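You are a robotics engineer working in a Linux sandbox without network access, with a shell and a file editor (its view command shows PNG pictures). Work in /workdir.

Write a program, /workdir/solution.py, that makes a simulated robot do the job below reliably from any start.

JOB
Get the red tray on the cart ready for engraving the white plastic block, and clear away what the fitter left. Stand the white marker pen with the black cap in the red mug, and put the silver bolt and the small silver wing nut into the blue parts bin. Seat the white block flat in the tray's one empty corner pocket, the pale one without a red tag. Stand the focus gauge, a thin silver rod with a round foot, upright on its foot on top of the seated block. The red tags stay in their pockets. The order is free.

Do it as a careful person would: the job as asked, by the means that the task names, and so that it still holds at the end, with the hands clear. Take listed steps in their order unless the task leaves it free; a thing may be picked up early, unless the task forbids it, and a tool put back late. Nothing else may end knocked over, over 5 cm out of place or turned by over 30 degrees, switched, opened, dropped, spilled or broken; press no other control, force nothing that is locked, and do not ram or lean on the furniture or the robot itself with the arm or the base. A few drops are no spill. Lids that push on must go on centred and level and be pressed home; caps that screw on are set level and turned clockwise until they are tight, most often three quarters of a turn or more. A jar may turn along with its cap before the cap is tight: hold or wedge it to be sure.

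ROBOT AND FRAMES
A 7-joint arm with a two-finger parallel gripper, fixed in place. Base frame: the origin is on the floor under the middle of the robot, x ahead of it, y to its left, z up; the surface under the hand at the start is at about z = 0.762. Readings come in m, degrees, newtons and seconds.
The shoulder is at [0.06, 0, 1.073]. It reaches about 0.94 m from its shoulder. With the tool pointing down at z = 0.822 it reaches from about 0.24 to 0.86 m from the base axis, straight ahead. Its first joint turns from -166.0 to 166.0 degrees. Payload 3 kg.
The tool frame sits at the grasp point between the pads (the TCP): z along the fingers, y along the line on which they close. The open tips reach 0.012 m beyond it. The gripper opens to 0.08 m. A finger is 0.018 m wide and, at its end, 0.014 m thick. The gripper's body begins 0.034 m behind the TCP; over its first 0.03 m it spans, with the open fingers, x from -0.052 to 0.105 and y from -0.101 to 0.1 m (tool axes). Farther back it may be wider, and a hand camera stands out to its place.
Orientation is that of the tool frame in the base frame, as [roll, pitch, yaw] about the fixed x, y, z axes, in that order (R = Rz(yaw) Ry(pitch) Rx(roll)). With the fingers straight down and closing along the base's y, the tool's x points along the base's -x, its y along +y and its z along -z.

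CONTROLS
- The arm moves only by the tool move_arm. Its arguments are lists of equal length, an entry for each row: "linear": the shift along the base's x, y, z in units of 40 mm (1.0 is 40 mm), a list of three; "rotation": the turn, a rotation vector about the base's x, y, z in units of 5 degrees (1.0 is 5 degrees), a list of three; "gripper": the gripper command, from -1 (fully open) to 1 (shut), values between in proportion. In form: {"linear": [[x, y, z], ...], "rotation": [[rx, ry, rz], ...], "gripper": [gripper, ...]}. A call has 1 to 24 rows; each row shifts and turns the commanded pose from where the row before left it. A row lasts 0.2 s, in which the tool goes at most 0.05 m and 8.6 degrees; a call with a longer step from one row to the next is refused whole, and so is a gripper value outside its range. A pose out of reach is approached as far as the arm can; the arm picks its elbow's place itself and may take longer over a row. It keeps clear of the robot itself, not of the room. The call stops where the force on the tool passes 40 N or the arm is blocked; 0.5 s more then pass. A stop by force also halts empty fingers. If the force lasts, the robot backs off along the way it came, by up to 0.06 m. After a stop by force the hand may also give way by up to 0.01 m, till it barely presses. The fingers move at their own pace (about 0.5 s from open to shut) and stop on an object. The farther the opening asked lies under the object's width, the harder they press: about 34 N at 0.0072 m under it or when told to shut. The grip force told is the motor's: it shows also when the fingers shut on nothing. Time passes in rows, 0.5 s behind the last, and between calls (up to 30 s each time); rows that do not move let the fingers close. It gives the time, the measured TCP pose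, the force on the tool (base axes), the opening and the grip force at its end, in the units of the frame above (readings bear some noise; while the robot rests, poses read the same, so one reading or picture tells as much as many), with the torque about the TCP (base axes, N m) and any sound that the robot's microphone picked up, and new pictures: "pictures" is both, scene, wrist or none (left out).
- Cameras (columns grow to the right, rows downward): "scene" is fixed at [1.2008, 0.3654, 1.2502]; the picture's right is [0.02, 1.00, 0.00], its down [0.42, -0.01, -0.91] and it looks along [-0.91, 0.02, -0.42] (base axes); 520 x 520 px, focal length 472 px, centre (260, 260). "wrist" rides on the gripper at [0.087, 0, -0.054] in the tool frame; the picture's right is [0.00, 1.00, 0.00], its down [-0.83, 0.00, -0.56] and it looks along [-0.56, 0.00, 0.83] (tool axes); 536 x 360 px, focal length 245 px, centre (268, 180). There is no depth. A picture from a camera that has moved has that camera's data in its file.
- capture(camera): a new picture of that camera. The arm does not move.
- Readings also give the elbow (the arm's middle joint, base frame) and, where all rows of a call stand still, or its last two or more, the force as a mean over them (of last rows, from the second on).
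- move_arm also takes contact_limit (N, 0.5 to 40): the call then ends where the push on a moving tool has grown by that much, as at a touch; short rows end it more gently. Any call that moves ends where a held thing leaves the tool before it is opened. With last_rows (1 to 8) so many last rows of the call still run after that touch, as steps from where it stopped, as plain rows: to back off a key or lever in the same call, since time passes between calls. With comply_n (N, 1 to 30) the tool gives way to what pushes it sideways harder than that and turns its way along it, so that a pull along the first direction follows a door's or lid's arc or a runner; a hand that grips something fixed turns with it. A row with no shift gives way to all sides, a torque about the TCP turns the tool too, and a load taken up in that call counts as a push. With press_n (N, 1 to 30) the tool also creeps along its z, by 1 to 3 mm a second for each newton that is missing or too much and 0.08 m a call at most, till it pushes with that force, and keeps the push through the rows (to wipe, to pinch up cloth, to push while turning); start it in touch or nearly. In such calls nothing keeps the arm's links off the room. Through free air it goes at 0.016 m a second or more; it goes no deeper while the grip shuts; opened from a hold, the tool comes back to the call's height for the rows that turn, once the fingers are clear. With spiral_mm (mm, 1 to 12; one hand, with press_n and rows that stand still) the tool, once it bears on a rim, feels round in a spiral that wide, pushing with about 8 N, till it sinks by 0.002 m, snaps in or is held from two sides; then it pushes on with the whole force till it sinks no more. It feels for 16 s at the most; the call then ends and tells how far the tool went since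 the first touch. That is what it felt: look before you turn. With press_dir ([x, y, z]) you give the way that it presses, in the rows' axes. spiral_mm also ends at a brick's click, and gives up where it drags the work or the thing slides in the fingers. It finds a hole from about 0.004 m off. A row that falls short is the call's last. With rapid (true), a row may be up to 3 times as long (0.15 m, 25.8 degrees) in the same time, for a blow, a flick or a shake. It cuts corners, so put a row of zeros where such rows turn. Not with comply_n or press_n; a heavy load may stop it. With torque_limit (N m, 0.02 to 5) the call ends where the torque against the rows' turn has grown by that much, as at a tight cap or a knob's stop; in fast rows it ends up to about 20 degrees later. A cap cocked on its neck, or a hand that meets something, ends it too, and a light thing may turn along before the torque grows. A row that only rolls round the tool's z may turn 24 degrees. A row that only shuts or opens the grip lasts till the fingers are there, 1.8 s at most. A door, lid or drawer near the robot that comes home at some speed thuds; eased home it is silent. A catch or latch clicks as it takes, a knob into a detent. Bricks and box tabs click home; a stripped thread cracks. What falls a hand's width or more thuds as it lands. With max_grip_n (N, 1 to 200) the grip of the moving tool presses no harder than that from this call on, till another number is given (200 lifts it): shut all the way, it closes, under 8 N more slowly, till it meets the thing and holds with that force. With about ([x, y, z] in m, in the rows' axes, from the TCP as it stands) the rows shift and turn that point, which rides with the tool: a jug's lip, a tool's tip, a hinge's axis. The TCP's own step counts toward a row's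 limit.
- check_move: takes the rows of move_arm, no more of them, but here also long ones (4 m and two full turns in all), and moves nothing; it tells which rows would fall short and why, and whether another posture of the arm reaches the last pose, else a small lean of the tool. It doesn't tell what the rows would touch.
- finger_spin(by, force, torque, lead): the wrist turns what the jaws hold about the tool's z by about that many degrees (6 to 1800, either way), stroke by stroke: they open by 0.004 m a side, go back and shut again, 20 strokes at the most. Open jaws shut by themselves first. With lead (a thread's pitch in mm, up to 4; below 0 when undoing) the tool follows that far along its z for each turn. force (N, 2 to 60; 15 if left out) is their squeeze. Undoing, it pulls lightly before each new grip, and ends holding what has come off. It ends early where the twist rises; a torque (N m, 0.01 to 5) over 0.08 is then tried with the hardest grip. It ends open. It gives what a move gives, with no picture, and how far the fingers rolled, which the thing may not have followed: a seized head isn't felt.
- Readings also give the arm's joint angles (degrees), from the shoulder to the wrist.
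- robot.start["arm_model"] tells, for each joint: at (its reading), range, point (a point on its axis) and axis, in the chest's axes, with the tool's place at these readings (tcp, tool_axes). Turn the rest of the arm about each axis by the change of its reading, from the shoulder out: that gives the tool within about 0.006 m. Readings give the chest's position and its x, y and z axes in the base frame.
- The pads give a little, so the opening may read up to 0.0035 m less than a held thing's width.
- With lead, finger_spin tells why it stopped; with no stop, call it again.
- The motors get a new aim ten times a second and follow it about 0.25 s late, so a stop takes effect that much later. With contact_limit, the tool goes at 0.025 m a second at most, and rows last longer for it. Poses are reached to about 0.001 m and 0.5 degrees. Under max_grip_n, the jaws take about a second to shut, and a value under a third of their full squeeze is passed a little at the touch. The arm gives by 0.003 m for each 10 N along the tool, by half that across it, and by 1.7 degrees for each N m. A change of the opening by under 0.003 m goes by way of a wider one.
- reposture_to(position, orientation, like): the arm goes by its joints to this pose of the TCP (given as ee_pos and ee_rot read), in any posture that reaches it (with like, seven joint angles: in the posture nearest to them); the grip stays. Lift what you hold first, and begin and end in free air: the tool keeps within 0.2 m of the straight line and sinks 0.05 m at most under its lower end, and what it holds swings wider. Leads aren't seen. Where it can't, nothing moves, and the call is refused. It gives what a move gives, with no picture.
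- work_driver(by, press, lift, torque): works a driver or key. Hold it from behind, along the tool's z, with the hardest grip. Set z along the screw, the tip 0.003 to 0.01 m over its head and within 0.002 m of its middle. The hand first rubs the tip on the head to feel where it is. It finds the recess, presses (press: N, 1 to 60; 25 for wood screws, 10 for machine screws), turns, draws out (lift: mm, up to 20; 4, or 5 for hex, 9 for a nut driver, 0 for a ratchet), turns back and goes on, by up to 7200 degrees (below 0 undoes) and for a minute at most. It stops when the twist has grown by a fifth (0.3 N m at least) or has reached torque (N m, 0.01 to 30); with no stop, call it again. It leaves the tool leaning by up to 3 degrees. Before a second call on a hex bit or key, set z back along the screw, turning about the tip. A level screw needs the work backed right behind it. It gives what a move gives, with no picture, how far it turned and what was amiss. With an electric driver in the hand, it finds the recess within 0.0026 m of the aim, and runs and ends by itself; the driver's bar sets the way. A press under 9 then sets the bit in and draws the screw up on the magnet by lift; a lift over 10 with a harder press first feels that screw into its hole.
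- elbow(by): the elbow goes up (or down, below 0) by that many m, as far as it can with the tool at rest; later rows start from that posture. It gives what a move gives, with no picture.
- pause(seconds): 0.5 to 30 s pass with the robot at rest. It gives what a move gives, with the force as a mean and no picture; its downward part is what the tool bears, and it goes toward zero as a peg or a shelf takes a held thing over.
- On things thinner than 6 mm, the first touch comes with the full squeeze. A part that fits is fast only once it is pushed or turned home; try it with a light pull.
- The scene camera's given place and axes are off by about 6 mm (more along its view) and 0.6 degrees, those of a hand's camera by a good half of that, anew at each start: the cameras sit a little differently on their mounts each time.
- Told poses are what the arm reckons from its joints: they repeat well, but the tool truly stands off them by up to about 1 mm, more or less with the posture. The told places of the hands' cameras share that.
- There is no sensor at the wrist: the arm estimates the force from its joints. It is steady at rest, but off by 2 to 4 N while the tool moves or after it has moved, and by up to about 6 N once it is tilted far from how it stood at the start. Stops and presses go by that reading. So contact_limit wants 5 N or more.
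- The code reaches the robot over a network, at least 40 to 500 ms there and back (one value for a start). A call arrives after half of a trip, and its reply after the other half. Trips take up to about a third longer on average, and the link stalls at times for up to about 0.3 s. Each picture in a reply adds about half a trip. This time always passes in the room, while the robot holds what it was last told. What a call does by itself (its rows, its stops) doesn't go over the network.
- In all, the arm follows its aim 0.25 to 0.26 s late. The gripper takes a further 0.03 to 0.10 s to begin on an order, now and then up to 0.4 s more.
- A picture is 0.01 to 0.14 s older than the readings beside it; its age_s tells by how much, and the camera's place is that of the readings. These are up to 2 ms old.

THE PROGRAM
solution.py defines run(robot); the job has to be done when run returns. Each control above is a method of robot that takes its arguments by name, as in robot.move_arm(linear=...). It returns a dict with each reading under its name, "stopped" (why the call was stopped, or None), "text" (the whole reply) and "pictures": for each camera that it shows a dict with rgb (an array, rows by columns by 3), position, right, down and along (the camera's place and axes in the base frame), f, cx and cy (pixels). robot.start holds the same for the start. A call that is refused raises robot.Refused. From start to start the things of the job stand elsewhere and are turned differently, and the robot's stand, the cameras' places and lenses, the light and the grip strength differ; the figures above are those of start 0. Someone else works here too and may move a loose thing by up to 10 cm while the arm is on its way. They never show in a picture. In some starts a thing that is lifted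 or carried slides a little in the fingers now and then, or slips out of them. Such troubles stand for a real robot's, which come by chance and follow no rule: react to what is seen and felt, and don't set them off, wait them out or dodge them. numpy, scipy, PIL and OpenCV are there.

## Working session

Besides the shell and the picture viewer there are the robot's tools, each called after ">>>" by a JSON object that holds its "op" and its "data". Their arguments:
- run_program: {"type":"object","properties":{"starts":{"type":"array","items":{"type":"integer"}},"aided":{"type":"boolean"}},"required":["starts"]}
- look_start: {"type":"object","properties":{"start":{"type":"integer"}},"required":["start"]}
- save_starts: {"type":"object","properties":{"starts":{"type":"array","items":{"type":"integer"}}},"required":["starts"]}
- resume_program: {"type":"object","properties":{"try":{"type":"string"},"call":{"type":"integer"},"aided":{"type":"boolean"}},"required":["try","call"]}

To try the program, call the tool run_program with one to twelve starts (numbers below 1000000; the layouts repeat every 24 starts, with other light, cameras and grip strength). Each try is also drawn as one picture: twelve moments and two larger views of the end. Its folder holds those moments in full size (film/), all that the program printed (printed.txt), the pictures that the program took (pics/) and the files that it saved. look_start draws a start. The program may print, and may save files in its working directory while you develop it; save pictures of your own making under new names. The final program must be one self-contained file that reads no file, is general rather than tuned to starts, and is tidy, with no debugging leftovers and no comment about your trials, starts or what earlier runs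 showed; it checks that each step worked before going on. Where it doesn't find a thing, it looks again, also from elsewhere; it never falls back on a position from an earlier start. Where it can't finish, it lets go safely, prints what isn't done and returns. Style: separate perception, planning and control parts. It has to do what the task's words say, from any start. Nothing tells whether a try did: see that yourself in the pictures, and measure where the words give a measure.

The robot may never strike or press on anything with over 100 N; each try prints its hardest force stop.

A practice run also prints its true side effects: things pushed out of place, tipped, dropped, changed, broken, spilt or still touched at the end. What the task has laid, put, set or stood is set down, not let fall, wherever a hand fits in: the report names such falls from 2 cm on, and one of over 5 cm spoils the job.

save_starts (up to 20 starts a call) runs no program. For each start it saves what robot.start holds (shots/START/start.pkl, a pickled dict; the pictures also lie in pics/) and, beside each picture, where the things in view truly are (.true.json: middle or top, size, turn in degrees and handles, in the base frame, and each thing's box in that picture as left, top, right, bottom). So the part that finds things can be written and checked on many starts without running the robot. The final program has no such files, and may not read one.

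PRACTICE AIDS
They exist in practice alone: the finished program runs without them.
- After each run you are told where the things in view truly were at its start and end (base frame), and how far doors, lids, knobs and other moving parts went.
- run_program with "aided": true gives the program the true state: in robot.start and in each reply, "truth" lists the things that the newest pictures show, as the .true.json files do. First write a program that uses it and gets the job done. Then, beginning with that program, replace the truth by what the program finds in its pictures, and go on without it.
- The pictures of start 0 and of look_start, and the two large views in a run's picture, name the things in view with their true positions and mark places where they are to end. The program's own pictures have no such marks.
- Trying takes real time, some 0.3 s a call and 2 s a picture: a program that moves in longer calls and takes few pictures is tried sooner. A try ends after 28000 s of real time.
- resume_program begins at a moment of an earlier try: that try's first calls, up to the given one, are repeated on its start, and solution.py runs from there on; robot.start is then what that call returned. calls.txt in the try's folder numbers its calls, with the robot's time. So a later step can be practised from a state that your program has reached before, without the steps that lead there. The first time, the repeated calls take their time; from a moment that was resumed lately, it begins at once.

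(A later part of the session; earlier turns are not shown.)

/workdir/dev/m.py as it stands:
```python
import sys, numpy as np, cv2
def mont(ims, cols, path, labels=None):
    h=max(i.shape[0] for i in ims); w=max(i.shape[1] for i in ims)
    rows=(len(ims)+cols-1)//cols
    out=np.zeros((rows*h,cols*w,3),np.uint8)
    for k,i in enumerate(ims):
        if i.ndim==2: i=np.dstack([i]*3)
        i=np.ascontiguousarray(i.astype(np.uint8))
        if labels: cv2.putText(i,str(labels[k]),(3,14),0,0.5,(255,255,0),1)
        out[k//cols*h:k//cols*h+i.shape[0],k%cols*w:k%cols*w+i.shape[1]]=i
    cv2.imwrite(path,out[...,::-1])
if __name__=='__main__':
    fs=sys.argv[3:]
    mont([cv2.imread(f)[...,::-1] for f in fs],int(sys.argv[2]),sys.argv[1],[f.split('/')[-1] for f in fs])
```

```bash
cd /workdir/dev; cat src/2_plan.py
```

```text
# ======================================================================================
# Planning
# ======================================================================================


class Kinematics:
    """The arm's joints, from the model that the robot tells at the start."""

    STRETCHED_ELBOW = 28.0
    ROOM_WEIGHTS = (1, 1, 1, 2.5, 1, 1, 0.8)

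    def __init__(self, start):
        model = start["arm_model"]
        chest = Pose(start["chest position"], np.transpose(start["chest axes"]))
        self.at = np.radians(model["at"])
        self.limits = np.radians(model["range"])
        self.limits[3, 0] = np.radians(self.STRETCHED_ELBOW)
        self.points = chest.apply(model["point"])
        self.axes = unit(np.array(model["axis"]) @ chest.R.T)
        self.tool = chest @ Pose(model["tcp"], np.transpose(model["tool_axes"]))
        self.shoulder = self.points[1]

    def azimuth(self, point):
        return heading(point - self.shoulder)

    def radius(self, point):
        return float(np.hypot(*(point - self.shoulder)[:2]))

    def point_at(self, azimuth, radius, z):
        return np.append(self.shoulder[:2] + radius * turn(Z, azimuth)[:2, 0], z)

    def forward(self, q):
        """For rows of joint angles (radians): tool places and turns, joint points and axes."""
        R, p = np.tile(np.eye(3), (len(q), 1, 1)), np.zeros((len(q), 3))
        points, axes = [], []
        for point, axis, angle in zip(self.points, self.axes, (q - self.at).T):
            points.append(R @ point + p)
            axes.append(R @ axis)
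            R = R @ turn(axis, np.degrees(angle))
            p = points[-1] - R @ point
        return R @ self.tool.p + p, R @ self.tool.R, np.stack(points, 1), np.stack(axes, 1)

    def solve(self, poses):
        """Elbow-up joint angles for tool poses, and the degrees left to the nearest joint limit.

        The slack is negative where the pose is out of reach.
        """
        goal_p, goal_R = np.array([pose.p for pose in poses]), np.array([pose.R for pose in poses])
        azimuths = np.array([self.azimuth(pose.p) for pose in poses])
        twists = np.array([split_turn(pose.R)[1] for pose in poses])
        q = np.radians(np.tile([0.0, 25.0, 0.0, 105.0, 0.0, 50.0, 0.0], (len(poses), 1)))
        q[:, 0] = np.radians(azimuths)
        q[:, 6] = np.radians(wrap(azimuths - twists + 45) - 45)
        for _ in range(40):
            p, R, points, axes = self.forward(q)
            twist = Rotation.from_matrix(goal_R @ R.transpose(0, 2, 1)).as_rotvec()
            error = np.hstack([goal_p - p, 0.3 * twist])
            J = np.concatenate([np.cross(axes, p[:, None] - points), 0.3 * axes], 2).transpose(0, 2, 1)
            drift = -0.3 * q * [0, 0, 1, 0, 0.2, 0, 0]
            wanted = error[..., None] - J @ drift[..., None]
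            damped = J @ J.transpose(0, 2, 1) + 2e-5 * np.eye(6)
            step = drift + (J.transpose(0, 2, 1) @ np.linalg.solve(damped, wanted))[..., 0]
            step /= np.maximum(np.abs(step).max(1, keepdims=True) / 0.3, 1)
            q = np.clip(q + step, *self.limits.T)
        room = np.degrees(np.minimum(q - self.limits[:, 0], self.limits[:, 1] - q))
        slack = (room * self.ROOM_WEIGHTS).min(1)
        return q, np.where(np.linalg.norm(error, axis=1) < 0.002, slack, -1.0)

    def wrist_balls(self, q):
        """Centres and radii of balls that cover the wrist and the forearm."""
        _, _, points, axes = (part[0] for part in self.forward(q[None]))
        wrist, across, back = points[5], axes[5], -axes[4]
        places = [(0, 0, 0.052), (0.04, 0, 0.052), (0.08, 0, 0.050), (0.075, 0.06, 0.045),
                  (0.06, 0.12, 0.050), (0.02, 0.19, 0.060), (0, 0.26, 0.060)]
        return np.array([wrist + a * across + b * back for a, b, _ in places]), np.array(places)[:, 2]


def split_turn(R):
    """A tool's turn as a tilt away from straight down (rotation vector) and a heading."""
    axis = np.cross(-Z, R[:, 2])
    tilt = unit(axis) * np.arctan2(np.linalg.norm(axis), -R[2, 2])
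    return tilt, heading(-Rotation.from_rotvec(-tilt).apply(R[:, 0]))


TIP_CLEARANCE = 0.0015


@dataclass
class Load:
    """The thing in the hand, its pose in the tool frame, and the opening that holds it."""
    name: str
    in_tool: Pose
    width: float


@dataclass
class Option:
    """A tool pose to choose from, the fingers' opening there, how unwelcome it is, and the load it has.

    The tool comes straight down from a hover, after a look from there or from a little farther back.
    With a push, it goes on by that shift.
    """
    tool: Pose
    opening: float
    cost: float
    load: Load
    hover: float
    back: float = 0.0
    push: np.ndarray = None

    @property
    def above(self):
        return self.tool.raised(self.hover)

    @property
    def lookout(self):
        return Pose(self.above.p - self.back * unit(self.tool.R[:, 2] * (1, 1, 0)), self.tool.R)


@dataclass
class Hold:
    """In a thing's frame: where the pads take it, what they close along, and what is to point up."""
    point: np.ndarray
    axis: np.ndarray
    width: float
    cost: float = 0.0
    up: np.ndarray = None
    tip_clearance: float = TIP_CLEARANCE


PEN_LEAN = 18.0
HOLDS = {
    "block": [Hold(shift * X, Y, BLOCK_SIZE[1], 60 * abs(shift), Z, 0.0055) for shift in (0, 0.012, -0.012)] + [
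        Hold(NONE, X, BLOCK_SIZE[0], 3.0, Z, 0.0055)],
    "gauge": [Hold(TAB.p, Y, TAB_SIZE[1], 0.0, Z), Hold(TAB.p, TAB.R[:, 0], 0.011, 1.0, Z)] + [
        Hold(TAB.p, turn(Z, across) @ Y, 0.011, 1.2, Z) for across in (30, -30, 60, -60)],
    "pen": [Hold(end * along * X, Y, 2 * PEN_RADIUS, cost, turn(Y, -end * PEN_LEAN) @ (end * X))
            for end in (1, -1) for along, cost in ((0.047, 0.0), (0.054, 0.5))],
    "bolt": [Hold(along * X, axis, 0.009, cost) for axis in (Y, Z)
             for along, cost in ((-0.008, 0.0), (0.004, 0.7), (0.016, 1.5))] + [Hold(NONE, X, 0.057, 2.0)],
    "nut": [Hold(0.016 * Z, X, 0.037), Hold(0.005 * Z, Y, 0.013, 2.0), Hold(0.009 * Z, Z, 0.012, 3.0)] + [
        Hold(0.005 * Z, turn(Z, across) @ Y, 0.016, 2.5) for across in (40, -40)],
}
PITCHES = (0, 10, -10, 18, -18, 25, -25, 33, -33, 40, 47)
MAX_TILT = 62.0

# How the open fingers fit round a thing: their play, their shift along the pads, and the cost of that.
FITS = ((0.022, 0.0, 0.0), (0.010, 0.0, 1.0), (0.010, 0.006, 2.0), (0.010, -0.006, 2.0))


def finger_fits(name, scene, hold, R, width):
    """Yields places, openings and costs for fingers that are turned by R and have to span a width at a hold.

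    Beside a step they may open less, hold off their middle, or end a little short of the hold.
    """
    point, base = scene.things[name].apply(hold.point), scene.body(name)[:, 2].min()
    for play, aside, cost in FITS:
        opening, place = min(width + play, MAX_OPENING), point + aside * np.cross(Z, R[:, 1])
        fingers = closing_fingers(opening, hold.width) @ R.T
        floors = np.maximum(scene.floor(place + fingers, name, 0.002) + TIP_CLEARANCE, base + hold.tip_clearance)
        place[2] = max(place[2], (floors - fingers[:, 2]).max())
        short = max(place[2] + fingers[:, 2].min() - point[2] + 0.001, 0)
        if short < 0.0045 and opening > width + 0.0075:
            yield place, opening, cost + short / 0.001
        if floors.max() < base + hold.tip_clearance + 0.002:
            return


def grasp_options(name, scene, homeward):
    """Ways to take a thing as it rests; if homeward, only such as let it be turned for its home.

    The pads turn the thing into line as they close, so the fingers may come askew.
    """
    thing, base, options = scene.pose_of(name), scene.body(name)[:, 2].min(), []
    for hold, side, pitch in product(HOLDS[name], (90, -90), PITCHES):
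        point, axis = thing.apply(hold.point), thing.R @ hold.axis
        square = hand_turn(heading(axis) + side, pitch)
        later = angle_between(square[:, 2], -thing.R @ hold.up) if homeward and hold.up is not None else 0
        if abs(axis[2]) > 0.45 or later > MAX_TILT:
            continue
        levelled = Rotation.align_vectors([axis * (1, 1, 0)], [axis])[0].as_matrix() @ thing.R
        thin, flat = hold.width < 0.02, point[2] - base < 0.005
        for skew in (0, 15, -15, 30, -30, 45, -45) if thin else (0, 10, -10):
            R, held = turn(Z, skew) @ square, Pose(point, turn(Z, skew) @ levelled) @ Pose(-hold.point)
            cost = hold.cost + (pitch / (20 if flat else 35)) ** 2 + (later / 35) ** 2 + abs(skew) / (15 if thin else 6)
            width = hold.width + FINGER_WIDTH * np.tan(np.radians(abs(skew)))
            for place, opening, fit_cost in finger_fits(name, scene, hold, R, width):
                tool = Pose(place, R)
                load = Load(name, tool.inverse() @ held, hold.width)
                options.append(Option(tool, opening, cost + fit_cost, load, hover=0.14))
    return options


def bin_options(load, bin_pose):
    """Low releases over the bin's front half, the bolt ahead of the nut.

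    The bin is narrower than the hand with its camera. So the hand is pitched until a side wall
    passes under the camera's stalk, and rolled until the palm clears the low front wall.
    """
    wanted = -0.048 if load.name == "bolt" else -0.028
    opening = min(load.width + 0.012, MAX_OPENING)
    return [Option(bin_pose @ Pose((-side * 0.037, along, height), hand_turn(90 - side * 90, pitch, -side * 8)),
                   opening, 250 * (height - 0.039) + 30 * abs(along - wanted) + abs(pitch - 20) / 20, load, hover=0.17)
            for side, pitch, along, height in product(
                (1, -1), (20, 10), (-0.048, -0.038, -0.028), (0.039, 0.042, 0.046, 0.051, 0.056))]


def wall_options(bin_pose, push):
    """Grips on the top of the bin's side walls, to push it along. On the trailing wall it cannot tip."""
    return [Option(bin_pose @ Pose((side * 0.0725, along, BIN_SIZE[2] - 0.012), hand_turn(yaw, pitch)), 0.03,
                   20 * abs(along) + abs(pitch) / 20 + 2 * side * unit(push) @ bin_pose.R[:, 0],
                   Load("bin", LEVEL, 0.005), hover=0.05, push=push)
            for side, along, yaw, pitch in product((1, -1), (0, 0.05, -0.05), (90, -90), (0, 18, -18))]


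def sweep_options(name, scene):
    """Pushes with the shut fingers that take a thing along the plate's side, best out past a corner."""
    plate, half, options = scene.things.get("plate"), PLATE_SIZE[0] / 2, []
    for side in range(0, 360, 90) if plate else ():
        edge = plate @ Pose(NONE, turn(Z, side)) @ Pose(half * X)
        out, along, _ = edge.local(scene.body(name)).T
        if not -0.01 < out.min() < 0.025 or abs(along).min() > half:
            continue
        for way, yaw, lean, sway in product((1, -1), range(0, 360, 90), (0, 20, -20, 35, -35), (0, 15, -15)):
            R = turn(X, lean) @ turn(Y, sway) @ hand_turn(yaw)
            fingers = closing_fingers(0.0, 0.0) @ R.T
            height = 0.002 - fingers[:, 2].min()
            low = fingers[height + fingers[:, 2] < PLATE_SIZE[2] + 0.004]
            start = (way * along).min() - 0.006
            tool = edge @ Pose((0.003 - low[:, 0].min(), way * (start - (way * low[:, 1]).max()), height), R)
            for length, cost in ((half - start, 10 * (half - start)), (0.04, 4)):
                options.append(Option(tool, 0.0, cost + abs(lean) / 25 + abs(sway) / 10, Load(name, LEVEL, 0.0),
                                      hover=0.06, push=way * length * edge.R[:, 1]))
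    return options


def mug_options(load, mug):
    """The pen's long end down on the mug's floor, its top leaning away from the hand."""
    grip = load.in_tool.inverse()
    end = -np.sign(grip.p[0])
    tip = Pose(end * PEN_LENGTH / 2 * X, turn(Z, 90 - end * 90))
    options = []
    for lean, azimuth in product((PEN_LEAN, PEN_LEAN / 2), range(0, 360, 15)):
        offset = (MUG_HEIGHT - MUG_FLOOR) / 2 * np.tan(np.radians(lean))
        place = Pose(mug.p, turn(Z, azimuth)) @ Pose(
            (offset, 0, MUG_FLOOR + PEN_RADIUS * np.sin(np.radians(lean))), turn(Y, 90 - lean))
        options.append(Option(place @ tip.inverse() @ grip, load.width + 0.016, 2 - 2 * lean / PEN_LEAN, load,
                              hover=0.125, back=0.06))
    return options


def resting_options(load, poses):
    """The held thing at any of the poses."""
    opening = min(load.width + (0.024 if load.name == "gauge" else 0.012), MAX_OPENING)
    return [Option(pose @ load.in_tool.inverse(), opening, 0.0, load, hover=0.035) for pose in poses]


@dataclass
class Errand:
    """A thing to be carried to its home, or else to a spot on the tray where it is easier to take."""
    name: str
    spot: Pose = None

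    @property
    def target(self):
        return "tray" if self.spot else HOMES[self.name]

    def places(self, load, scene):
        """Ways to set the held thing down."""
        target, up = scene.pose_of(self.target), BLOCK_SIZE[2] / 2 * Z
        if self.spot:
            return resting_options(load, [self.spot])
        if self.name == "block":
            return resting_options(load, [scene.pocket @ Pose(up, turn(Z, yaw)) for yaw in (0, 180)])
        if self.name == "gauge":
            yaws = range(0, 360, 15) if scene.is_home("block") else ()
            return resting_options(load, [Pose(target.p + up, turn(Z, yaw)) for yaw in yaws])
        return mug_options(load, target) if self.name == "pen" else bin_options(load, target)


class Planner:
    """Chooses tool poses and routes that are in reach and clear of the things on the cart."""

    MIN_CLEARANCE, GOOD_CLEARANCE, ROUTE_CLEARANCE = 0.004, 0.020, 0.025
    MIN_SLACK, GOOD_SLACK = 4.0, 20.0
    BIN_PUSH = 0.038

    def __init__(self, kinematics, scene):
        self.kinematics, self.scene = kinematics, scene
        self.hand_points = surface(HAND_SOLIDS, 0.007)
        self.failed = []

    def supposing(self, name, pose):
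        """A planner for the time when a thing is at another pose, or with None in the hand."""
        planner = copy(self)
        planner.scene = scene = copy(self.scene)
        scene.things = {other: place for other, place in {**scene.things, name: pose}.items() if place}
        return planner

    def clearance(self, option, q):
        """The least gap of hand, wrist and load on the straight way down to an option."""
        scene, name = self.scene, option.load.name
        under = ("block",) if scene.over("block", BLOCK_SIZE, option.tool.p) else ()
        hand = option.tool.apply(self.hand_points)
        touching = [option.tool.apply(surface(finger_solids(option.opening), 0.007))]
        if name not in scene.things:
            touching.append((option.tool @ option.load.in_tool).apply(BODIES[name]))
        balls, radii = self.kinematics.wrist_balls(q)
        gaps = [hand[:, 2] - scene.floor(hand, name), balls[:, 2] - radii - CART_Z]
        for height in (0.0, 0.015, 0.035, 0.06, 0.09, 0.12):
            gaps += [scene.gaps(hand + height * Z), scene.gaps(balls + height * Z) - radii,
                     scene.gaps(np.vstack(touching) + height * Z, (name, *under))]
            least = min(map(np.min, gaps))
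            if least < self.MIN_CLEARANCE:
                break
        return least

    def slack_costs(self, poses):
        """Joint angles for tool poses, and a cost that rises near the joints' limits."""
        q, slack = self.kinematics.solve(poses)
        return q, np.where(slack < self.MIN_SLACK, np.inf, 2 * np.maximum(1 - slack / self.GOOD_SLACK, 0))

    def failures(self, tool):
        """How often a pose much like this one has been tried in vain."""
        return sum(tool.distance(other) < 0.03 and tool.angle(other) < 25 for other in self.failed)

    def ranked(self, options, now):
        """Yields the options that are in reach and clear, with their full costs, the best first."""
        if not options:
            return
        q, tight = self.slack_costs([option.tool for option in options] + [option.lookout for option in options])
        costs = tight.reshape(2, -1).max(0) + [
            option.cost + now.angle(option.tool) / 200 + 2 * self.failures(option.tool) for option in options]
        checked = []
        for i in np.argsort(costs)[:np.isfinite(costs).sum()]:
            while checked and checked[0].cost <= costs[i]:
                yield checked.pop(0)
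            clearance = self.clearance(options[i], q[i])
            if clearance >= self.MIN_CLEARANCE:
                checked.append(replace(options[i], cost=costs[i] + 2 * max(0, 1 - clearance / self.GOOD_CLEARANCE)))
                checked.sort(key=lambda option: option.cost)
        yield from checked

    def carries(self, errand, now):
        """A few grasps for an errand, each with the way to set the thing down, the best pair first."""
        options = grasp_options(errand.name, self.scene, homeward=not errand.spot)
        carrying, pairs = self.supposing(errand.name, None), []
        for grasp in islice(self.ranked(options, now), 30):
            place = next(carrying.ranked(errand.places(grasp.load, self.scene), grasp.tool), None)
            pairs += [(grasp, place)] if place else []
            if len(pairs) == 6:
                break
        return sorted(pairs, key=lambda pair: pair[0].cost + pair[1].cost)

    def errands(self, name, now):
        """Yields the errand straight home, and then detours by spots from which a way leads home."""
        yield Errand(name)
        thing, tray, detours = self.scene.pose_of(name), self.scene.pose_of("tray"), []
        height = TRAY_SIZE[2] + thing.p[2] - self.scene.body(name)[:, 2].min()
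        for x, yaw in product((0.0, -0.6), range(0, 360, 30)):
            spot = Pose(tray.apply((*np.multiply((x, 0.6), self.scene.corner), height)), turn(Z, yaw) @ thing.R)
            pairs = self.supposing(name, spot).carries(Errand(name), now)
            if pairs and spot.distance(thing) > 0.03:
                detours.append((pairs[0][0].cost + pairs[0][1].cost, Errand(name, spot)))
        yield from (errand for _, errand in sorted(detours, key=lambda detour: detour[0])[:8])

    def sweeps(self, name, now):
        """Yields pushes that free a thing from the plate's side, with room for hand and thing all the way."""
        for option in self.ranked(sweep_options(name, self.scene), now):
            shifts = [Pose(share * option.push) for share in (0.25, 0.5, 0.75, 1.0)]
            way = [replace(option, tool=shift @ option.tool) for shift in shifts]
            body = np.vstack([shift.apply(self.scene.body(name)) for shift in shifts])
            if len(list(self.ranked(way, now))) == len(way) and self.scene.gaps(body, (name,)).min() > 0:
                yield option

    def bin_pushes(self, name, now):
        """Yields small pushes of the bin away from a thing that lies beside it, if there is room for them."""
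        scene = self.scene
        bin_pose, half = scene.pose_of("bin"), np.divide(BIN_SIZE, 2)
        beside = bin_pose.local(scene.pose_of(name).p) * (1, 1, 0)
        away = bin_pose.R @ (np.clip(beside, -half, half) - beside)
        inside = [other for other, pose in scene.things.items() if scene.over("bin", BIN_SIZE, pose.p)]
        for askew in (0, 30, -30) if name not in inside and np.linalg.norm(away) < 0.09 else ():
            push = turn(Z, askew) @ unit(away) * self.BIN_PUSH
            walls = bin_pose.apply(WALLS["bin"]) + push
            if (scene.gaps(walls, (name, *inside)).min() > self.MIN_CLEARANCE
                    and not scene.over("plate", PLATE_SIZE, walls).any()):
                yield from self.ranked(wall_options(bin_pose, push), now)

    def viewpoints(self, name, target, height, aside, now):
        """Yields tool poses at a height over the cart whose camera sees a thing's place from ever other sides.

        The camera aims so far aside of the place, to see past a load.
        """
        inward = unit((self.kinematics.shoulder - target) * (1, 1, 0))
        tools, sights, costs = [], [], []
        for yaw, pitch, short in product(range(0, 360, 30), (-4, 8, 20, 32), (0, 0.05, 0.1, 0.17)):
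            camera = Pose((CART_Z + height) * Z, hand_turn(yaw, pitch)) @ CAMERA_IN_TOOL
            aim = camera.p + camera.R[:, 2] * (target[2] - camera.p[2]) / camera.R[2, 2]
            camera.p += target + short * inward + aside * camera.R[:, 0] - aim
            tools.append(camera @ CAMERA_IN_TOOL.inverse())
            sights.append(unit(camera.p - target))
            costs.append(abs(pitch - 8) / 30 + 10 * short)
        sights = np.array(sights)
        costs += self.slack_costs(tools)[1] + 6 * self.scene.hidden(target, sights, name)
        while np.isfinite(costs).any():
            best = np.argmin(costs + [now.angle(tool) / 150 for tool in tools])
            now = tools[best]
            costs += 4 * np.maximum(1 - np.linalg.norm(sights - sights[best], axis=1) / 0.6, 0)
            costs[best] = np.inf
            yield now

    def swing(self, start, goal, last_joint, steps=16):
        """Poses on an arc round the shoulder, turning the way that the last joint allows."""
        kin = self.kinematics
        goal_joint = np.degrees(kin.solve([goal])[0][0, 6])
        ends = []
        for pose, joint in ((start, last_joint), (goal, goal_joint)):
            azimuth = kin.azimuth(pose.p)
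            tilt, twist = split_turn(turn(Z, -azimuth) @ pose.R)
            ends.append([azimuth, kin.radius(pose.p), pose.p[2], wrap(twist + joint) - joint, *tilt])
        return [Pose(kin.point_at(azimuth, radius, z),
                     turn(Z, azimuth) @ Rotation.from_rotvec(tilt).as_matrix() @ hand_turn(twist))
                for azimuth, radius, z, twist, *tilt in np.linspace(*ends, steps + 1)]

    def route(self, start, goal, last_joint, opening, load=None):
        """Up, across and down, no higher than it takes to pass over all things."""
        points = [self.hand_points[::3], surface(finger_solids(opening), 0.01)]
        if load:
            points.append(load.in_tool.apply(BODIES[load.name]))
        points = np.vstack(points)
        arc = self.swing(start, goal, last_joint)
        floor = CART_Z + TRAY_SIZE[2]
        for height in np.arange(min(start.p[2], goal.p[2]), 1.3, 0.015):
            across = [Pose((*pose.p[:2], max(pose.p[2], height)), pose.R) for pose in arc]
            swept = (pose.apply(points) for pose in across)
            gaps = (min(self.scene.gaps(part).min(), part[:, 2].min() - floor) for part in swept)
            if all(gap >= self.ROUTE_CLEARANCE for gap in gaps):
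                return across + [goal]
        raise Trouble("no clear route")
```

```bash
cd /workdir/dev; cat src/4_job.py; cat ev.py sheet.py wrap.py hook_drop.py plate_test.py
```

```text
# ======================================================================================
# The job
# ======================================================================================


@contextmanager
def reporting():
    """Prints what went wrong in a step, and lets the work go on after it."""
    try:
        yield
    except Trouble as trouble:
        print(trouble)


class Scout:
    """Takes the wrist camera round the cart and keeps the scene up to date."""

    # Heights of the tool over the cart for looking at a thing. All are above the tallest thing.
    HEIGHTS = dict(tray=0.21, plate=0.23, bin=0.30, mug=0.23)
    CLOSE_HEIGHT, SURVEY_HEIGHT, LOAD_HEIGHT = 0.165, 0.33, 0.07
    SEARCH_RADIUS = 0.13

    def __init__(self, pilot):
        self.pilot, self.arm, self.planner = pilot, pilot.arm, pilot.planner
        self.scene, self.kinematics = self.planner.scene, self.planner.kinematics
        self.mount = LEVEL
        self.surveyed = {}

    def view(self, picture, load=None):
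        """A picture from the wrist, without what the fingers and a load cover."""
        tool, opening = self.arm.pose, self.arm.opening
        covers = [tool.apply(solid.surface(1)) for solid in finger_solids(opening) + knuckles(opening)]
        if load:
            covers += [(tool @ load.in_tool).apply(solid.surface(0.01)) for solid in SOLIDS[load.name]]
        return View(picture, self.mount, covers)

    def look(self):
        return self.view(self.arm.picture("wrist"), self.arm.load)

    def views_of(self, name, point, sides=3):
        """Pictures of a place from several sides."""
        height, aside = self.HEIGHTS.get(name, self.CLOSE_HEIGHT), 0.0
        if self.arm.load:
            height, aside = height + self.LOAD_HEIGHT, 0.08
        self.pilot.rise(min(height, self.CLOSE_HEIGHT + self.LOAD_HEIGHT))
        views = []
        for tool in islice(self.planner.viewpoints(name, point, height, aside, self.arm.pose), 4 * sides):
            if len(views) < sides and self.pilot.reaches(tool):
                with reporting():
                    self.pilot.travel(tool)
                    views.append(self.look())
        return views

    def overview(self, azimuth):
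        """Pictures from high up, looking down on the cart to either side of an azimuth."""
        side, views = np.sign(self.kinematics.azimuth(self.arm.pose.p) - azimuth) or 1, []
        for towards, radius in zip(azimuth + side * np.linspace(44, -44, 5), cycle((0.52, 0.40))):
            place = self.kinematics.point_at(towards, radius, CART_Z + self.SURVEY_HEIGHT)
            with reporting():
                self.pilot.travel(Pose(place, hand_turn(towards, 25)))
                views.append(self.look())
        return views

    def measure_tray(self, point, earlier=()):
        """Looks at the tray round a point from all sides, which also calibrates the camera."""
        views = self.views_of("tray", point, 4)
        found = self.scene.sightings("tray", views, point, 0.2)
        if not found or found[0].score < self.scene.SURE["tray"]:
            raise Trouble("the tray was not found")
        self.mount = self.scene.note_tray([*views, *earlier], found[0].pose)
        return views

    def survey(self):
        """Finds the tray, and takes the pictures in which all the other things are first sought."""
        scene, ahead = self.scene, self.kinematics.point_at(0, 0.3, CART_Z)
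        guess = scene.sightings("tray", [View(self.arm.picture("scene"))], ahead, 0.9)[0].pose.p
        overviews = self.overview(self.kinematics.azimuth(guess))
        for point in [guess] + [found.pose.p for found in scene.sightings("tray", overviews, ahead, 0.9)[:2]]:
            with reporting():
                tray_views = self.measure_tray(point, overviews)
                break
        tray = scene.pose_of("tray")
        middle = self.kinematics.point_at(self.kinematics.azimuth(tray.p), 0.45, CART_Z)
        self.surveyed = dict.fromkeys(("bin", "mug", "block", "gauge"), (overviews, middle, 0.5))
        self.surveyed["plate"] = (overviews + tray_views, middle, 0.7)
        self.surveyed.update(dict.fromkeys(("pen", "bolt", "nut"), (tray_views, tray.p, 0.24)))

    def inspect(self, name, point):
        """Seeks a thing round a point in close views. What shows unclearly or off to the side is looked at anew."""
        for least in (0.7, 0.85, 1.0):
            found = self.scene.best_sighting(name, self.views_of(name, point), point, self.SEARCH_RADIUS)
            belief = self.scene.belief(name, found) if found else 0
            if belief < least:
                break
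            if belief >= 1 and np.hypot(*(found.pose.p - point)[:2]) < 0.05:
                self.scene.note(name, found.pose)
                return True
            point = found.pose.p
        return False

    def search_cart(self, name, first):
        """Seeks a thing all over the cart, beginning near a point."""
        azimuth = self.kinematics.azimuth(self.scene.pose_of("tray").p)
        places = [self.kinematics.point_at(azimuth + offset, radius, CART_Z)
                  for radius, step in ((0.36, 30), (0.55, 20), (0.74, 15)) for offset in range(-60, 46, step)]
        if not any(self.inspect(name, point) for point in sorted(places, key=lambda p: np.linalg.norm(p - first))):
            self.scene.things.pop(name, None)

    def update(self, *needed):
        """Looks for the things in doubt, and for needed ones that are missing.

        With a load in the hand, a long search for a thing that is not needed is put off.
        """
        scene = self.scene
        if scene.leads.pop("tray", None):
            self.measure_tray(scene.things["tray"].p)
        for name in scene.SURE:
            if name in self.surveyed:
                found = scene.sightings(name, *self.surveyed.pop(name))
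                scene.leads[name] = distinct([one.pose.p for one in found], 0.05)
            if name in scene.leads or (name in needed and name not in scene.things):
                leads = scene.leads.pop(name, [])
                if any(self.inspect(name, point) for point in leads):
                    continue
                if self.arm.load and name not in needed:
                    scene.leads[name] = leads
                else:
                    self.search_cart(name, leads[0] if leads else self.arm.pose.p)

    def confirm(self, view, names):
        """Checks the known poses of things against a picture. Gives those that are now in doubt."""
        moved = [name for name in names if name in self.scene.things and self.scene.seems_moved(name, view)]
        for name in moved:
            self.scene.doubt(name)
        return moved


class Handler:
    """Picks things up and sets them down, with a look before each approach."""

    TALL_THINGS = ("bin", "mug", "gauge")
    LOW, LIFT = 0.05, 0.05
    PATIENCE = 3

    def __init__(self, scout):
        self.scout, self.pilot, self.arm = scout, scout.pilot, scout.arm
        self.planner, self.scene = scout.planner, scout.scene
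        self.unmoved = {}
        self.misses = dict.fromkeys(HOMES, 0)
        self.bin_pushed = False

    def choose_grasp(self, name):
        """An errand that gets the thing nearer its home, and the grasp for it."""
        for errand in self.planner.errands(name, self.arm.pose):
            for grasp, place in self.planner.carries(errand, self.arm.pose):
                if self.pilot.reachable(grasp) and self.pilot.reachable(place):
                    return errand, grasp
        return None, None

    def choose_place(self, errand):
        for place in islice(self.planner.ranked(errand.places(self.arm.load, self.scene), self.arm.pose), 8):
            if self.pilot.reachable(place):
                return place
        raise Trouble(f"there is no clear way to set the {errand.name} down")

    def check(self, view, names):
        """Breaks off if a thing seems to have moved, unless a close look has just found it where it was."""
        scene = self.scene
        names = [name for name in names if name in scene.things
                 and not (name in self.unmoved and self.unmoved[name].distance(scene.things[name]) < 0.004)]
        moved = self.scout.confirm(view, names)
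        self.unmoved.update({name: scene.things[name] for name in moved})
        if moved:
            raise Setback(f"the {' and the '.join(moved)} may have been moved")

    def pick(self, grasp):
        arm, name = self.arm, grasp.load.name
        arm.set_opening(grasp.opening)
        self.pilot.travel(grasp.lookout)
        self.check(self.scout.look(), {name, *self.TALL_THINGS})
        arm.follow([grasp.tool.raised(self.LOW)])
        self.check(self.scout.look(), [name])
        arm.follow([grasp.tool.raised(0.025)])
        arm.follow([grasp.tool], arm.SLOW, feel=arm.TOUCH)
        self.unmoved.clear()
        if arm.pose.distance(grasp.tool) < 0.004:
            arm.set_opening(0)
        if abs(arm.opening - grasp.load.width) > 0.0045 or arm.command < 1:
            self.planner.failed.append(grasp.tool)
            self.misses[name] += 1
            self.scene.doubt(name)
            arm.set_opening(grasp.opening)
            raise Setback(f"the fingers missed the {name}")
        arm.load = Load(name, arm.pose.inverse() @ grasp.tool @ grasp.load.in_tool, arm.opening)
        del self.scene.things[name]
        arm.follow([arm.pose.raised(self.LIFT)], arm.GENTLE)

    def approach(self, errand, place):
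        """Brings the load over its place, and checks there both the place and how the load sits in the hand."""
        arm, load = self.arm, self.arm.load
        self.pilot.travel(place.lookout)
        picture = arm.picture("wrist")
        if errand.target != "bin":
            load.in_tool = find_in_hand(load.name, self.scout.view(picture), arm.pose, load.in_tool)
        self.check(self.scout.view(picture, load), {errand.target, *self.TALL_THINGS})
        place = self.choose_place(errand)
        if arm.pose.angle(place.tool) > 10:
            self.pilot.travel(place.above)
        arm.follow([place.above], arm.GENTLE)
        return place

    def release(self, opening):
        """Lets go, and expects the thing where it was held."""
        arm, load = self.arm, self.arm.load
        self.scene.things[load.name] = arm.pose @ load.in_tool
        self.scene.doubt(load.name)
        self.unmoved.clear()
        arm.set_opening(opening)
        arm.follow([arm.pose.raised(0.04)], arm.GENTLE)

    def put(self, errand):
        """Sets the load down: onto a floor that it feels, or low over the bin's."""
        arm = self.arm
        for _ in range(4):
            place = self.choose_place(errand)
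            try:
                place = self.approach(errand, place)
                if not arm.follow([place.tool.raised(0.015)], arm.SLOW, feel=arm.TOUCH):
                    arm.follow([place.tool.raised(0 if errand.target == "bin" else -0.008)], arm.CREEP, feel=arm.TOUCH)
                if arm.pose.p[2] - place.tool.p[2] < 0.01:
                    return self.release(place.opening)
                self.scene.doubt(errand.target)
                print(f"the {errand.name} met something on its way down")
            except Setback as setback:
                print(setback)
            self.planner.failed.append(place.tool)
            self.scout.update(errand.target)
        raise Setback(f"the {errand.name} could not be set down")

    def put_back(self, grasp):
        """Frees the hand safely: the load goes back to where it was taken, or else straight down."""
        arm = self.arm
        self.planner.failed.append(grasp.tool)
        with reporting():
            self.pilot.travel(grasp.tool.raised(self.LIFT))
        with reporting():
            arm.follow([arm.pose.raised(grasp.tool.p[2] - 0.005 - arm.pose.p[2])], arm.SLOW, feel=arm.TOUCH)
        self.release(grasp.opening)

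    def make_room(self, name):
        """Frees a thing beside which the hand does not fit, and tells whether there was a way to try.

        It sweeps the thing off the plate's side, or pushes the bin a little away from it, but that only once.
        """
        arm, planner = self.arm, self.planner
        options = chain(planner.sweeps(name, arm.pose), () if self.bin_pushed else planner.bin_pushes(name, arm.pose))
        for option in islice(options, 12):
            end = Pose(option.push) @ option.tool
            if self.pilot.reaches(option.above, option.tool, end):
                break
        else:
            return False
        arm.set_opening(option.opening)
        self.pilot.travel(option.above)
        self.scene.doubt(option.load.name)
        self.scene.doubt(name)
        planner.failed.append(option.tool)
        if not arm.follow([option.tool], arm.SLOW, feel=arm.TOUCH):
            self.bin_pushed |= option.load.name == "bin"
            arm.set_opening(0)
            with reporting():
                arm.follow([end], arm.SLOW, feel=arm.PUSH)
            arm.set_opening(option.opening)
        arm.follow([arm.pose.raised(option.hover)], arm.GENTLE)
        return True

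    def carry_home(self, name):
        """One attempt. It ends with an empty hand, and with a lead to the thing wherever it is."""
        errand, grasp = self.choose_grasp(name)
        if (grasp is None or self.misses[name] >= self.PATIENCE) and self.make_room(name):
            self.misses[name] = 0
            return
        if grasp is None:
            raise Trouble(f"there is no clear way to take the {name} where it is")
        try:
            try:
                self.pick(grasp)
                self.put(errand)
            finally:
                if self.arm.load:
                    self.put_back(grasp)
        except Slipped as slip:
            self.arm.set_opening(MAX_OPENING / 2)
            way_back = (grasp.tool.p - self.arm.pose.p) * (1, 1, 0)
            below = np.append(self.arm.pose.p[:2], CART_Z)
            backs = np.minimum((0.07, 0.2), np.linalg.norm(way_back))
            self.scene.leads[name] = [below + back * unit(way_back) for back in backs]
            self.scene.doubt("gauge")
            raise Setback(slip) from None


class Job:
    """Brings each thing home in turn. What is in the way of one may be gone in the next round."""

    ROUNDS, ATTEMPTS = 3, 8
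    STEPS = dict(bolt="the bolt in the bin", nut="the wing nut in the bin", pen="the pen in the mug",
                 block="the block in the pocket", gauge="the gauge on the block")

    def __init__(self, robot):
        self.scene = Scene()
        self.pilot = Pilot(Arm(robot), Planner(Kinematics(robot.start), self.scene))
        self.scout = Scout(self.pilot)
        self.handler = Handler(self.scout)

    def bring_home(self, name):
        """Tries till the thing has been seen at its home."""
        scene = self.scene
        for attempt in count():
            try:
                self.scout.update(name, HOMES[name])
                if scene.is_home(name) or attempt >= self.ATTEMPTS or (name == "gauge" and not scene.is_home("block")):
                    return
                self.handler.carry_home(name)
                if scene.is_home("gauge"):
                    scene.doubt("gauge")
            except Setback as setback:
                print(setback)
                if attempt >= self.ATTEMPTS:
                    return

    def run(self):
        with reporting():
            self.scout.survey()
            for _, name in product(range(self.ROUNDS), self.STEPS):
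                with reporting():
                    self.bring_home(name)
            self.pilot.rise(Scout.CLOSE_HEIGHT)
        left = [step for name, step in self.STEPS.items() if not self.scene.is_home(name)]
        print("Not done: " + "; ".join(left) if left else "All done.")


def run(robot):
    Job(robot).run()
from h import *
class Log:
    def __init__(s,r):
        s.r=r if '/' in r else '/workdir/runs/'+r; d=pickle.load(open(s.r+'/log.pkl','rb')); s.pics,s.events=d['pics'],d['events']; s.mount=Pose(*d['mount']); s.name=s.r.split('/')[-1]
    def view(s,i):
        e=s.pics[i]; tool=Pose(*e['tool']); c=[tool.apply(b.surface(1)) for b in finger_solids(e['opening'])+knuckles(e['opening'])]
        if e['load']: c+=[(tool@Pose(*e['load'][1])).apply(b.surface(.01)) for b in SOLIDS[e['load'][0]]]
        v=View(e['picture'],s.mount,c); v.tool=tool; v.rgb=e['picture']['rgb']; return v
    def views(s,e): return [s.view(i) for i in e['idx']]
    def scene(s,e):
        S=Scene(); S.things={n:Pose(*p) for n,p in e['things'].items()}; S.corner=e['corner']; return S
def logs(pat='0[1-9]*'): return [r for r in sorted(glob.glob('/workdir/runs/'+pat)) if os.path.exists(r+'/log.pkl')]
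def terr(n,pose,e): return np.linalg.norm(pose.apply(MID[n])-e['truth'][n]['centre'])*1000 if n in e['truth'] else -1
if __name__=='__main__':
    L=Log(sys.argv[1])
    if len(sys.argv)==2: print(' '.join(f"{i}:{e['kind'][:4]}-{e['name']}" for i,e in enumerate(L.events) if e['kind']!='confirm' or e['result'])); sys.exit()
    ims=[];lab=[]
    for a in sys.argv[2].split(','):
        e=L.events[int(a)]; n=e['name']
        for v in L.views(e):
            P=v.tool@Pose(*e['result']) if e['kind']=='hand' else Pose(*e['result'][0]) if e['kind']=='inspect' else Pose(*e['things'][n])
            if len(sys.argv)>3: ims.append(draw(v.rgb.copy(),v,SHAPES[n],P))
            else: ims.append(crop(v,SHAPES[n],P,300))
            lab.append(f"{a} {e['kind']} {n}")
    mont(ims,3 if len(sys.argv)>3 else 6,'/workdir/dev/a.png',lab)
# contact sheet of a run's wrist pictures: sheet.py run from to step [cols]
import sys,glob,cv2,numpy as np
from m import mont
r='/workdir/runs/'+sys.argv[1]; F=[f for f in sorted(glob.glob(r+'/pics/*_wrist.png'),key=lambda f:int(f.split('/')[-1].split('_')[0]))]
num=lambda f:int(f.split('/')[-1].split('_')[0])
a,b,s=map(int,sys.argv[2:5]); F=[f for f in F if a<=num(f)<=b][::s]
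k=float(sys.argv[6]) if len(sys.argv)>6 else .6
mont([cv2.resize(cv2.imread(f)[...,::-1],None,fx=k,fy=k,interpolation=cv2.INTER_AREA) for f in F],int(sys.argv[5]) if len(sys.argv)>5 else 5,'/workdir/dev/a.png',[str(num(f)) for f in F])
print(len(F))


# ---- dev logging ----
import pickle as _pk, time as _t
_N={'marker pen':'pen','red mug':'mug','bolt':'bolt','parts bin':'bin','wing nut':'nut','white plastic block':'block','focus gauge':'gauge','red tray corner pocket':'pocket'}
_MID=dict(bin=(0,0,.0625),mug=(.0195,0,.0485),block=(0,0,0),gauge=(0,0,.036),pen=(0,0,0),bolt=(0,0,.0015),nut=(0,0,.0095))
_L=dict(pics=[],events=[]); _T={}; _H=set()
_P=lambda p:(p.p.copy(),p.R.copy())
def _err(n,pose):
    if n not in _T: return '?'
    return f"{np.linalg.norm(pose.apply(_MID[n])-_T[n]['centre'])*1000:.0f}"
def _ev(kind,scene,**k): _L['events'].append(dict(kind=kind,things={n:_P(p) for n,p in scene.things.items()},corner=scene.corner,truth=dict(_T),**k))
def _picture(s,camera):
    s._read(s.robot.pause(seconds=0.5)); r=s.robot.capture(camera=camera)
    new={_N[x['name']]:x for x in r.get('truth',[]) if x['name'] in _N}
    for n,x in new.items():
        if n in _T and n not in _H and n!='pocket':
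            d=np.linalg.norm(np.subtract(x['centre'],_T[n]['centre']))
            if d>.004: print(f'!!MOVED {n} {d*1000:.0f}mm!!',end='')
    _T.update(new)
    return r['pictures'][camera]
Arm.picture=_picture
_view=Scout.view
def _v(s,picture,load=None):
    v=_view(s,picture,load); v.idx=len(_L['pics'])
    _L['pics'].append(dict(picture=picture,tool=_P(s.arm.pose),opening=s.arm.opening,load=load and (load.name,_P(load.in_tool),load.width))); _L['mount']=_P(s.mount)
    return v
Scout.view=_v
_bs=Scene.best_sighting
def _b(s,name,views,centre,radius):
    f=_bs(s,name,views,centre,radius)
    _ev('inspect',s,name=name,idx=[v.idx for v in views],centre=centre,result=f and (_P(f.pose),f.score))
    if _L.get('quiet') and name not in HOMES or _L.get('quiet') and name in('gauge','pen','block') and name not in Job.STEPS and f and f.score>s.SURE[name]: return f
    print(f"<{name} {f.score:.2f} e{_err(name,f.pose)}"+(f" t{np.degrees(np.arccos(np.clip(f.pose.R[2,2],-1,1))):.0f}" if f.pose.R[2,2]<.995 else '')+'>' if f else f'<{name} none>',end='')
    return f
Scene.best_sighting=_b
_sm=Scene.seems_moved
def _s(s,name,view):
    m=_sm(s,name,view); _ev('confirm',s,name=name,idx=[view.idx],result=m)
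    if m: print(f'[doubt {name} e{_err(name,s.things[name])}]',end='')
    return m
Scene.seems_moved=_s
_fh=find_in_hand
def find_in_hand(name,view,tool,in_tool):
    r=_fh(name,view,tool,in_tool); _L['events'].append(dict(kind='hand',name=name,idx=[view.idx],prior=_P(in_tool),result=_P(r),truth=dict(_T)))
    print(f'(hand {name} d{r.distance(in_tool)*1000:.1f} a{r.angle(in_tool):.1f} e{_err(name,tool@in_tool)}>{_err(name,tool@r)})',end='')
    return r
_nt=Scene.note_tray
def _n(s,views,tray):
    m=_nt(s,views,tray); _ev('tray',s,name='tray',idx=[v.idx for v in views])
    if 'pocket' in _T: print('pocket',((s.pocket.p-_T['pocket']['top'])*1000).round(1),end=' ')
    return m
Scene.note_tray=_n
_pick=Handler.pick
_G=[0]
def _p(s,g):
    _G[0]=g.load.name
    print(f"\nPICK {g.load.name} w{g.load.width*1000:.0f} o{g.opening*1000:.0f} c{g.cost:.1f} p{np.degrees(np.arcsin(g.tool.R[2,0])):.0f}",end=' '); return _pick(s,g)
Handler.pick=_p
_mr=Handler.make_room
def _m(s,n):
    print(f'\nROOM {n}',end=' '); r=_mr(s,n); print(r,end=' '); return r
Handler.make_room=_m
_fo=Arm.follow
def _f(s,path,step=Arm.FAST,feel=None):
    a=s.pose; r=_fo(s,path,step,feel)
    if feel and (r and not s.load or feel>Arm.TOUCH): print(f'(feel {feel} {r} went {a.distance(s.pose)*1000:.0f} left {path[-1].distance(s.pose)*1000:.0f})',end='')
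    return r
Arm.follow=_f
_so=Arm.set_opening
def _o(s,o):
    if o==0: _H.add(_G[0])
    _so(s,o)
    if o==0: print(f'g{s.opening*1000:.1f} ',end='')
Arm.set_opening=_o
_rd=Arm._read
def _rr(s,reply):
    if s.load and reply['opening']<s.load.width-.002: print(f"(open {s.load.width*1000:.1f}>{reply['opening']*1000:.1f} {(reply.get('stopped') or '')[8:17]})",end='')
    return _rd(s,reply)
Arm._read=_rr
_rp=Arm.reposture
def _r(s,*a): print('REPOSTURE',end=' '); return _rp(s,*a)
Arm.reposture=_r
_run=run
def run(robot):
    robot.start.setdefault('arm_model',{'at': [37.98, -11.89, 0.9, 125.32, 0.22, 66.44, 38.77], 'range': [[-164.0, 164.0], [-99.0, 99.0], [-164.0, 164.0], [6.0, 174.0], [-164.0, 164.0], [-33.0, 179.0], [-209.0, 119.0]], 'point': [[0.06, 0.0, 0.0], [0.06, 0.0, 0.0], [0.0087, -0.0401, 0.3092], [0.0715, 0.0106, 0.3262], [0.3716, 0.2521, 0.2492], [0.3716, 0.2521, 0.2492], [0.4404, 0.3074, 0.1424]], 'axis': [[0.0, 0.0, 1.0], [-0.6154, 0.7882, 0.0], [-0.1624, -0.1268, 0.9786], [-0.6274, 0.7787, -0.0032], [0.7153, 0.5746, -0.3977], [-0.6262, 0.7797, 0.0003], [0.0016, 0.0017, -1.0]], 'tcp': [0.4405, 0.3075, 0.0424], 'tool_axes': [[-1.0, 0.0, -0.0016], [0.0, 1.0, 0.0017], [0.0016, 0.0017, -1.0]]})
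    try: _run(robot)
    finally: _pk.dump(_L,open('log.pkl','wb')); print('pics',len(_L['pics']),'cpu',round(_t.process_time()),'MB',__import__('resource').getrusage(0).ru_maxrss//1024)
_left=dict(bolt=3,nut=3); _PL=.75; _FORCE=.3
Job.STEPS={n:n for n in _left}; Job.ATTEMPTS=14; Job.ROUNDS=1
_put=Handler.put; _rng=[]
def _p2(s,errand):
    n=errand.name; arm=s.arm; sc=s.scene; kin=s.planner.kinematics
    if _left.get(n,0)<=0 or errand.spot: return _put(s,errand)
    if not _rng: _rng.append(np.random.default_rng(int(abs(sc.things['bin'].p[0])*1e7)))
    rng=_rng[0]; _left[n]-=1
    for _ in range(200):
        if rng.random()<_PL:
            e=sc.things['plate']@Pose(NONE,turn(Z,90*rng.integers(4))); p=e.apply((.115+rng.uniform(.0,.025),rng.uniform(-.11,.11),0)); hh=rng.uniform(.06,.1)
        else: p=kin.point_at(kin.azimuth(sc.things['tray'].p)+rng.uniform(-50,30),rng.uniform(.4,.72),CART_Z); hh=rng.uniform(.08,.2)
        goal=Pose(p+hh*Z,hand_turn(kin.azimuth(p)+rng.choice((0,0,60,-60,90,-90)),rng.choice((0,20))))
        if kin.radius(p)<.8 and not sc.over('bin',np.add(BIN_SIZE,.02),p) and np.hypot(*(p-sc.things['mug'].p)[:2])>.1 and next(s.planner.ranked([Option(goal,.07,0,arm.load,.03)],arm.pose),None) and s.pilot.reaches(goal): break
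    s.pilot.travel(goal); arm.set_opening(min(arm.opening+.02,.08)); print(f'\nDROP {n} h{hh*100:.0f} t{arm.robot.pause(seconds=.5)["clock"]:.0f}',end=' ')
    if rng.random()<_FORCE and hh<.1: s.misses[n]=9
    raise Slipped('')
Handler.put=_p2
_cg=Handler.choose_grasp
def _c(s,n):
    if 'plate' in s.scene.things:
        d=(abs(s.scene.things['plate'].local(s.scene.body(n))[:,:2]).max(1)-.115).min()
        if d<.05: print(f'[gap {d*1000:.0f}]',end='')
    return _cg(s,n)
Handler.choose_grasp=_c
_L['quiet']=1
from plan_test import *
from collections import Counter
import h
for a in sys.argv[3:]: exec(a,vars(h))
rng=np.random.default_rng(int(sys.argv[2]))
for n,ri in eval(sys.argv[1]):
    res=Counter(); t0=time.time()
    for s in list(range(24))*2:
        d,S,P=layout(s); now=Pose(d['ee_pos'],hand_turn(0))
        if 'bin' not in S.things: continue
        S.things.pop(n,None)
        while 1:
            side=rng.choice((180,270)); edge=S.things['plate']@Pose(NONE,turn(Z,side))@Pose(.115*X)
            yaw=rng.choice((90,270))+rng.normal(0,25)
            q=Pose(NONE,turn(Z,yaw))@RESTS[n][ri]; gap=rng.choice((0,rng.random()*.02))
            x=gap-q.apply(surface(SOLIDS[n],.005))[:,0].min(); y=rng.uniform(-.115,.115); pose=edge@Pose((x,y,0))@q
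            if S.gaps(pose.apply(surface(SOLIDS[n],.005))).min()>0.001: break
        S.things[n]=pose
        c=P.carries(Errand(n),now); sw=next(P.sweeps(n,now),None)
        key=('grasp' if c else '-')+('+sweep' if sw else '')
        res[key+('s' if sw and np.linalg.norm(sw.push)<.0401 else '')]+=1
        if key=='-': print('  ',n,s,'side',side,f'y{y:.2f} yaw{yaw:.0f} gap{gap*1000:.0f} bin',round(S.gaps(pose.p[None],[o for o in S.things if o!='bin'])[0],3),'r',round(P.kinematics.radius(pose.p),2),'push',next(P.bin_pushes(n,now),None) is not None)
    print(n,ri,dict(res),round((time.time()-t0)/48,1),flush=True)
```

```bash
cd /workdir/dev; export OMP_NUM_THREADS=1 OPENBLAS_NUM_THREADS=1; head -c 2500 ../runs/020_start0/printed.txt; echo; python ev.py 020_start0 | cut -c1-1500; cat h.py | head -60
```

```text
pocket [ 1.  -0.2 -0.1] <bolt 0.41 e2><nut 0.43 e1>
PICK bolt w9 o31 c0.9 p10 g8.3 
DROP bolt h9 t260 
<bolt 0.26 e25><bolt 0.21 e25><bolt 0.20 e252><bolt 0.20 e217><bolt 0.23 e12><bolt 0.23 e11><bolt 0.18 e270><bolt 0.18 e227><bolt 0.15 e348><bolt 0.25 e226><bolt 0.22 e225><bolt 0.26 e283><bolt 0.14 e320><bolt 0.12 e391 t89><bolt 0.15 e455><bolt 0.12 e540><bolt 0.21 e422 t13><bolt 0.25 e421><bolt 0.24 e420><bolt 0.03 e521><bolt 0.24 e451><bolt 0.22 e419><bolt 0.19 e469><bolt 0.14 e535><bolt 0.16 e620><bolt 0.05 e788><bolt 0.18 e777><bolt 0.08 e811>the bolt was not found

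PICK nut w37 o59 c0.3 p-10 g36.5 
DROP nut h17 t844 
<nut none><nut 0.14 e424 t50><nut 0.47 e2 t111><nut 0.39 e2 t111>
PICK nut w37 o59 c0.8 p0 g36.5 
DROP nut h12 t985 
<nut 0.36 e2 t111><nut 0.43 e2 t111>
PICK nut w37 o59 c0.1 p0 g36.5 
DROP nut h6 t1080 
<nut 0.23 e3 t104><nut 0.30 e1 t90>[gap 1]
PICK nut w12 o39 c4.5 p0 g12.0 <nut 0.29 e1 t90>Not done: bolt
pics 167 cpu 95 MB 356

0:tray-tray 1:insp-bin 2:insp-mug 3:insp-plate 4:insp-block 5:insp-pen 6:insp-gauge 7:insp-bolt 8:insp-nut 14:insp-gauge 15:insp-bolt 16:insp-bolt 17:insp-bolt 18:insp-bolt 19:insp-bolt 20:insp-bolt 21:insp-bolt 22:insp-bolt 23:insp-bolt 24:insp-bolt 25:insp-bolt 26:insp-bolt 27:insp-bolt 28:insp-bolt 29:insp-bolt 30:insp-bolt 31:insp-bolt 32:insp-bolt 33:insp-bolt 34:insp-bolt 35:insp-bolt 36:insp-bolt 37:insp-bolt 38:insp-bolt 39:insp-bolt 40:insp-bolt 41:insp-bolt 42:insp-bolt 48:insp-gauge 49:insp-nut 50:insp-nut 51:insp-nut 52:insp-nut 58:insp-gauge 59:insp-nut 60:insp-nut 66:insp-gauge 67:insp-nut 68:insp-nut 77:insp-nut
import sys,glob,pickle,time,os
sys.path.insert(0,'/workdir/dev')
from m import mont
for _f in sorted(glob.glob('/workdir/dev/src/[0-3]*.py')): exec(compile(open(_f).read(),_f,'exec'))
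cv2.setNumThreads(1)
np.set_printoptions(suppress=True,linewidth=200)
NAMES={'marker pen':'pen','red mug':'mug','bolt':'bolt','parts bin':'bin','wing nut':'nut','white plastic block':'block','focus gauge':'gauge','red tray corner pocket':'pocket'}
MID=dict(bin=(0,0,.0625),mug=(.0195,0,.0485),block=(0,0,0),gauge=(0,0,.036),pen=(0,0,0),bolt=(0,0,.0015),nut=(0,0,.0095),tray=(0,0,0.0035))
def truths(lst): return {NAMES[x['name']]:x for x in lst if x['name'] in NAMES}
def true_pose(n,x):
    R=turn(Z,x['yaw'])@RESTS[n][0].R
    return Pose(np.array(x['centre'])-R@MID[n],R)
def true_tray(t): return Pose(t['top'],turn(Z,t['yaw']))@Pose((-0.124,0.094,-0.004))
def draw(img,view,shape,pose,k=1,col=(0,255,0)):
    q=view.pose.inverse()@pose; P,N,F=(a[0] for a in trace(shape.edges,q.R[None],q.p[None])); u=view.pixels(P)
    for a,f in zip(u,F):
        if f and abs(a)<3000: cv2.circle(img,(int(round((a.real+.5)*k-.5)),int(round((a.imag+.5)*k-.5))),1,col,-1)
    return img
def crop(view,shape,pose,size=260,more=()):
    q=view.pose.inverse()@pose; P,N,F=(a[0] for a in trace(shape.edges,q.R[None],q.p[None])); u=view.pixels(P)
    c=complex((u.real.min()+u.real.max())/2,(u.imag.min()+u.imag.max())/2); h=min(max(np.ptp(u.real),np.ptp(u.imag))*.65+6,260); k=size/(2*h)
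    A=np.array([[k,0,size/2-k*c.real],[0,k,size/2-k*c.imag]]); im=cv2.warpAffine(view.rgb,A,(size,size),flags=cv2.INTER_CUBIC)
    for sh,po,col in((shape,pose,(0,255,0)),)+tuple(more):
        q=view.pose.inverse()@po; P,N,F=(a[0] for a in trace(sh.edges,q.R[None],q.p[None])); u=view.pixels(P)
        for a in u[F>0]:
            a=(a-c)*k+size/2*(1+1j)
            if abs(a)<3000: cv2.circle(im,(int(round(a.real)),int(round(a.imag))),1,col,-1)
    return im
def covers(e):
    tool=Pose(*e['tool']); return [tool.apply(b.surface(1))for b in finger_solids(e['opening'])]+[tool.apply(Box((0,s*(e['opening']/2+.02),-.04),(.03,.035,.02)).surface(1)) for s in(-1,1)]
RUNS=[r for r in sorted(glob.glob('/workdir/runs/00[679]_*'))]
def load(r): return pickle.load(open(r+'/log.pkl','rb'))
def setup(r):
    m,t,c=pickle.load(open('/workdir/dev/cal.pkl','rb'))[r]; m=Pose(*m); tray=Pose(*t)
    def floor(p):
        l=tray.local(np.column_stack([p[:,:2],np.zeros(len(p))])); return CART_Z+TRAY_SIZE[2]*(abs(l[:,:2])<np.array(TRAY_SIZE[:2])/2).all(1)
    return m,tray,floor
```

```bash
cd /workdir/dev; export OMP_NUM_THREADS=1 OPENBLAS_NUM_THREADS=1; python ev.py 020_start0 15,16,19,20
```

```text
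(no output)
```

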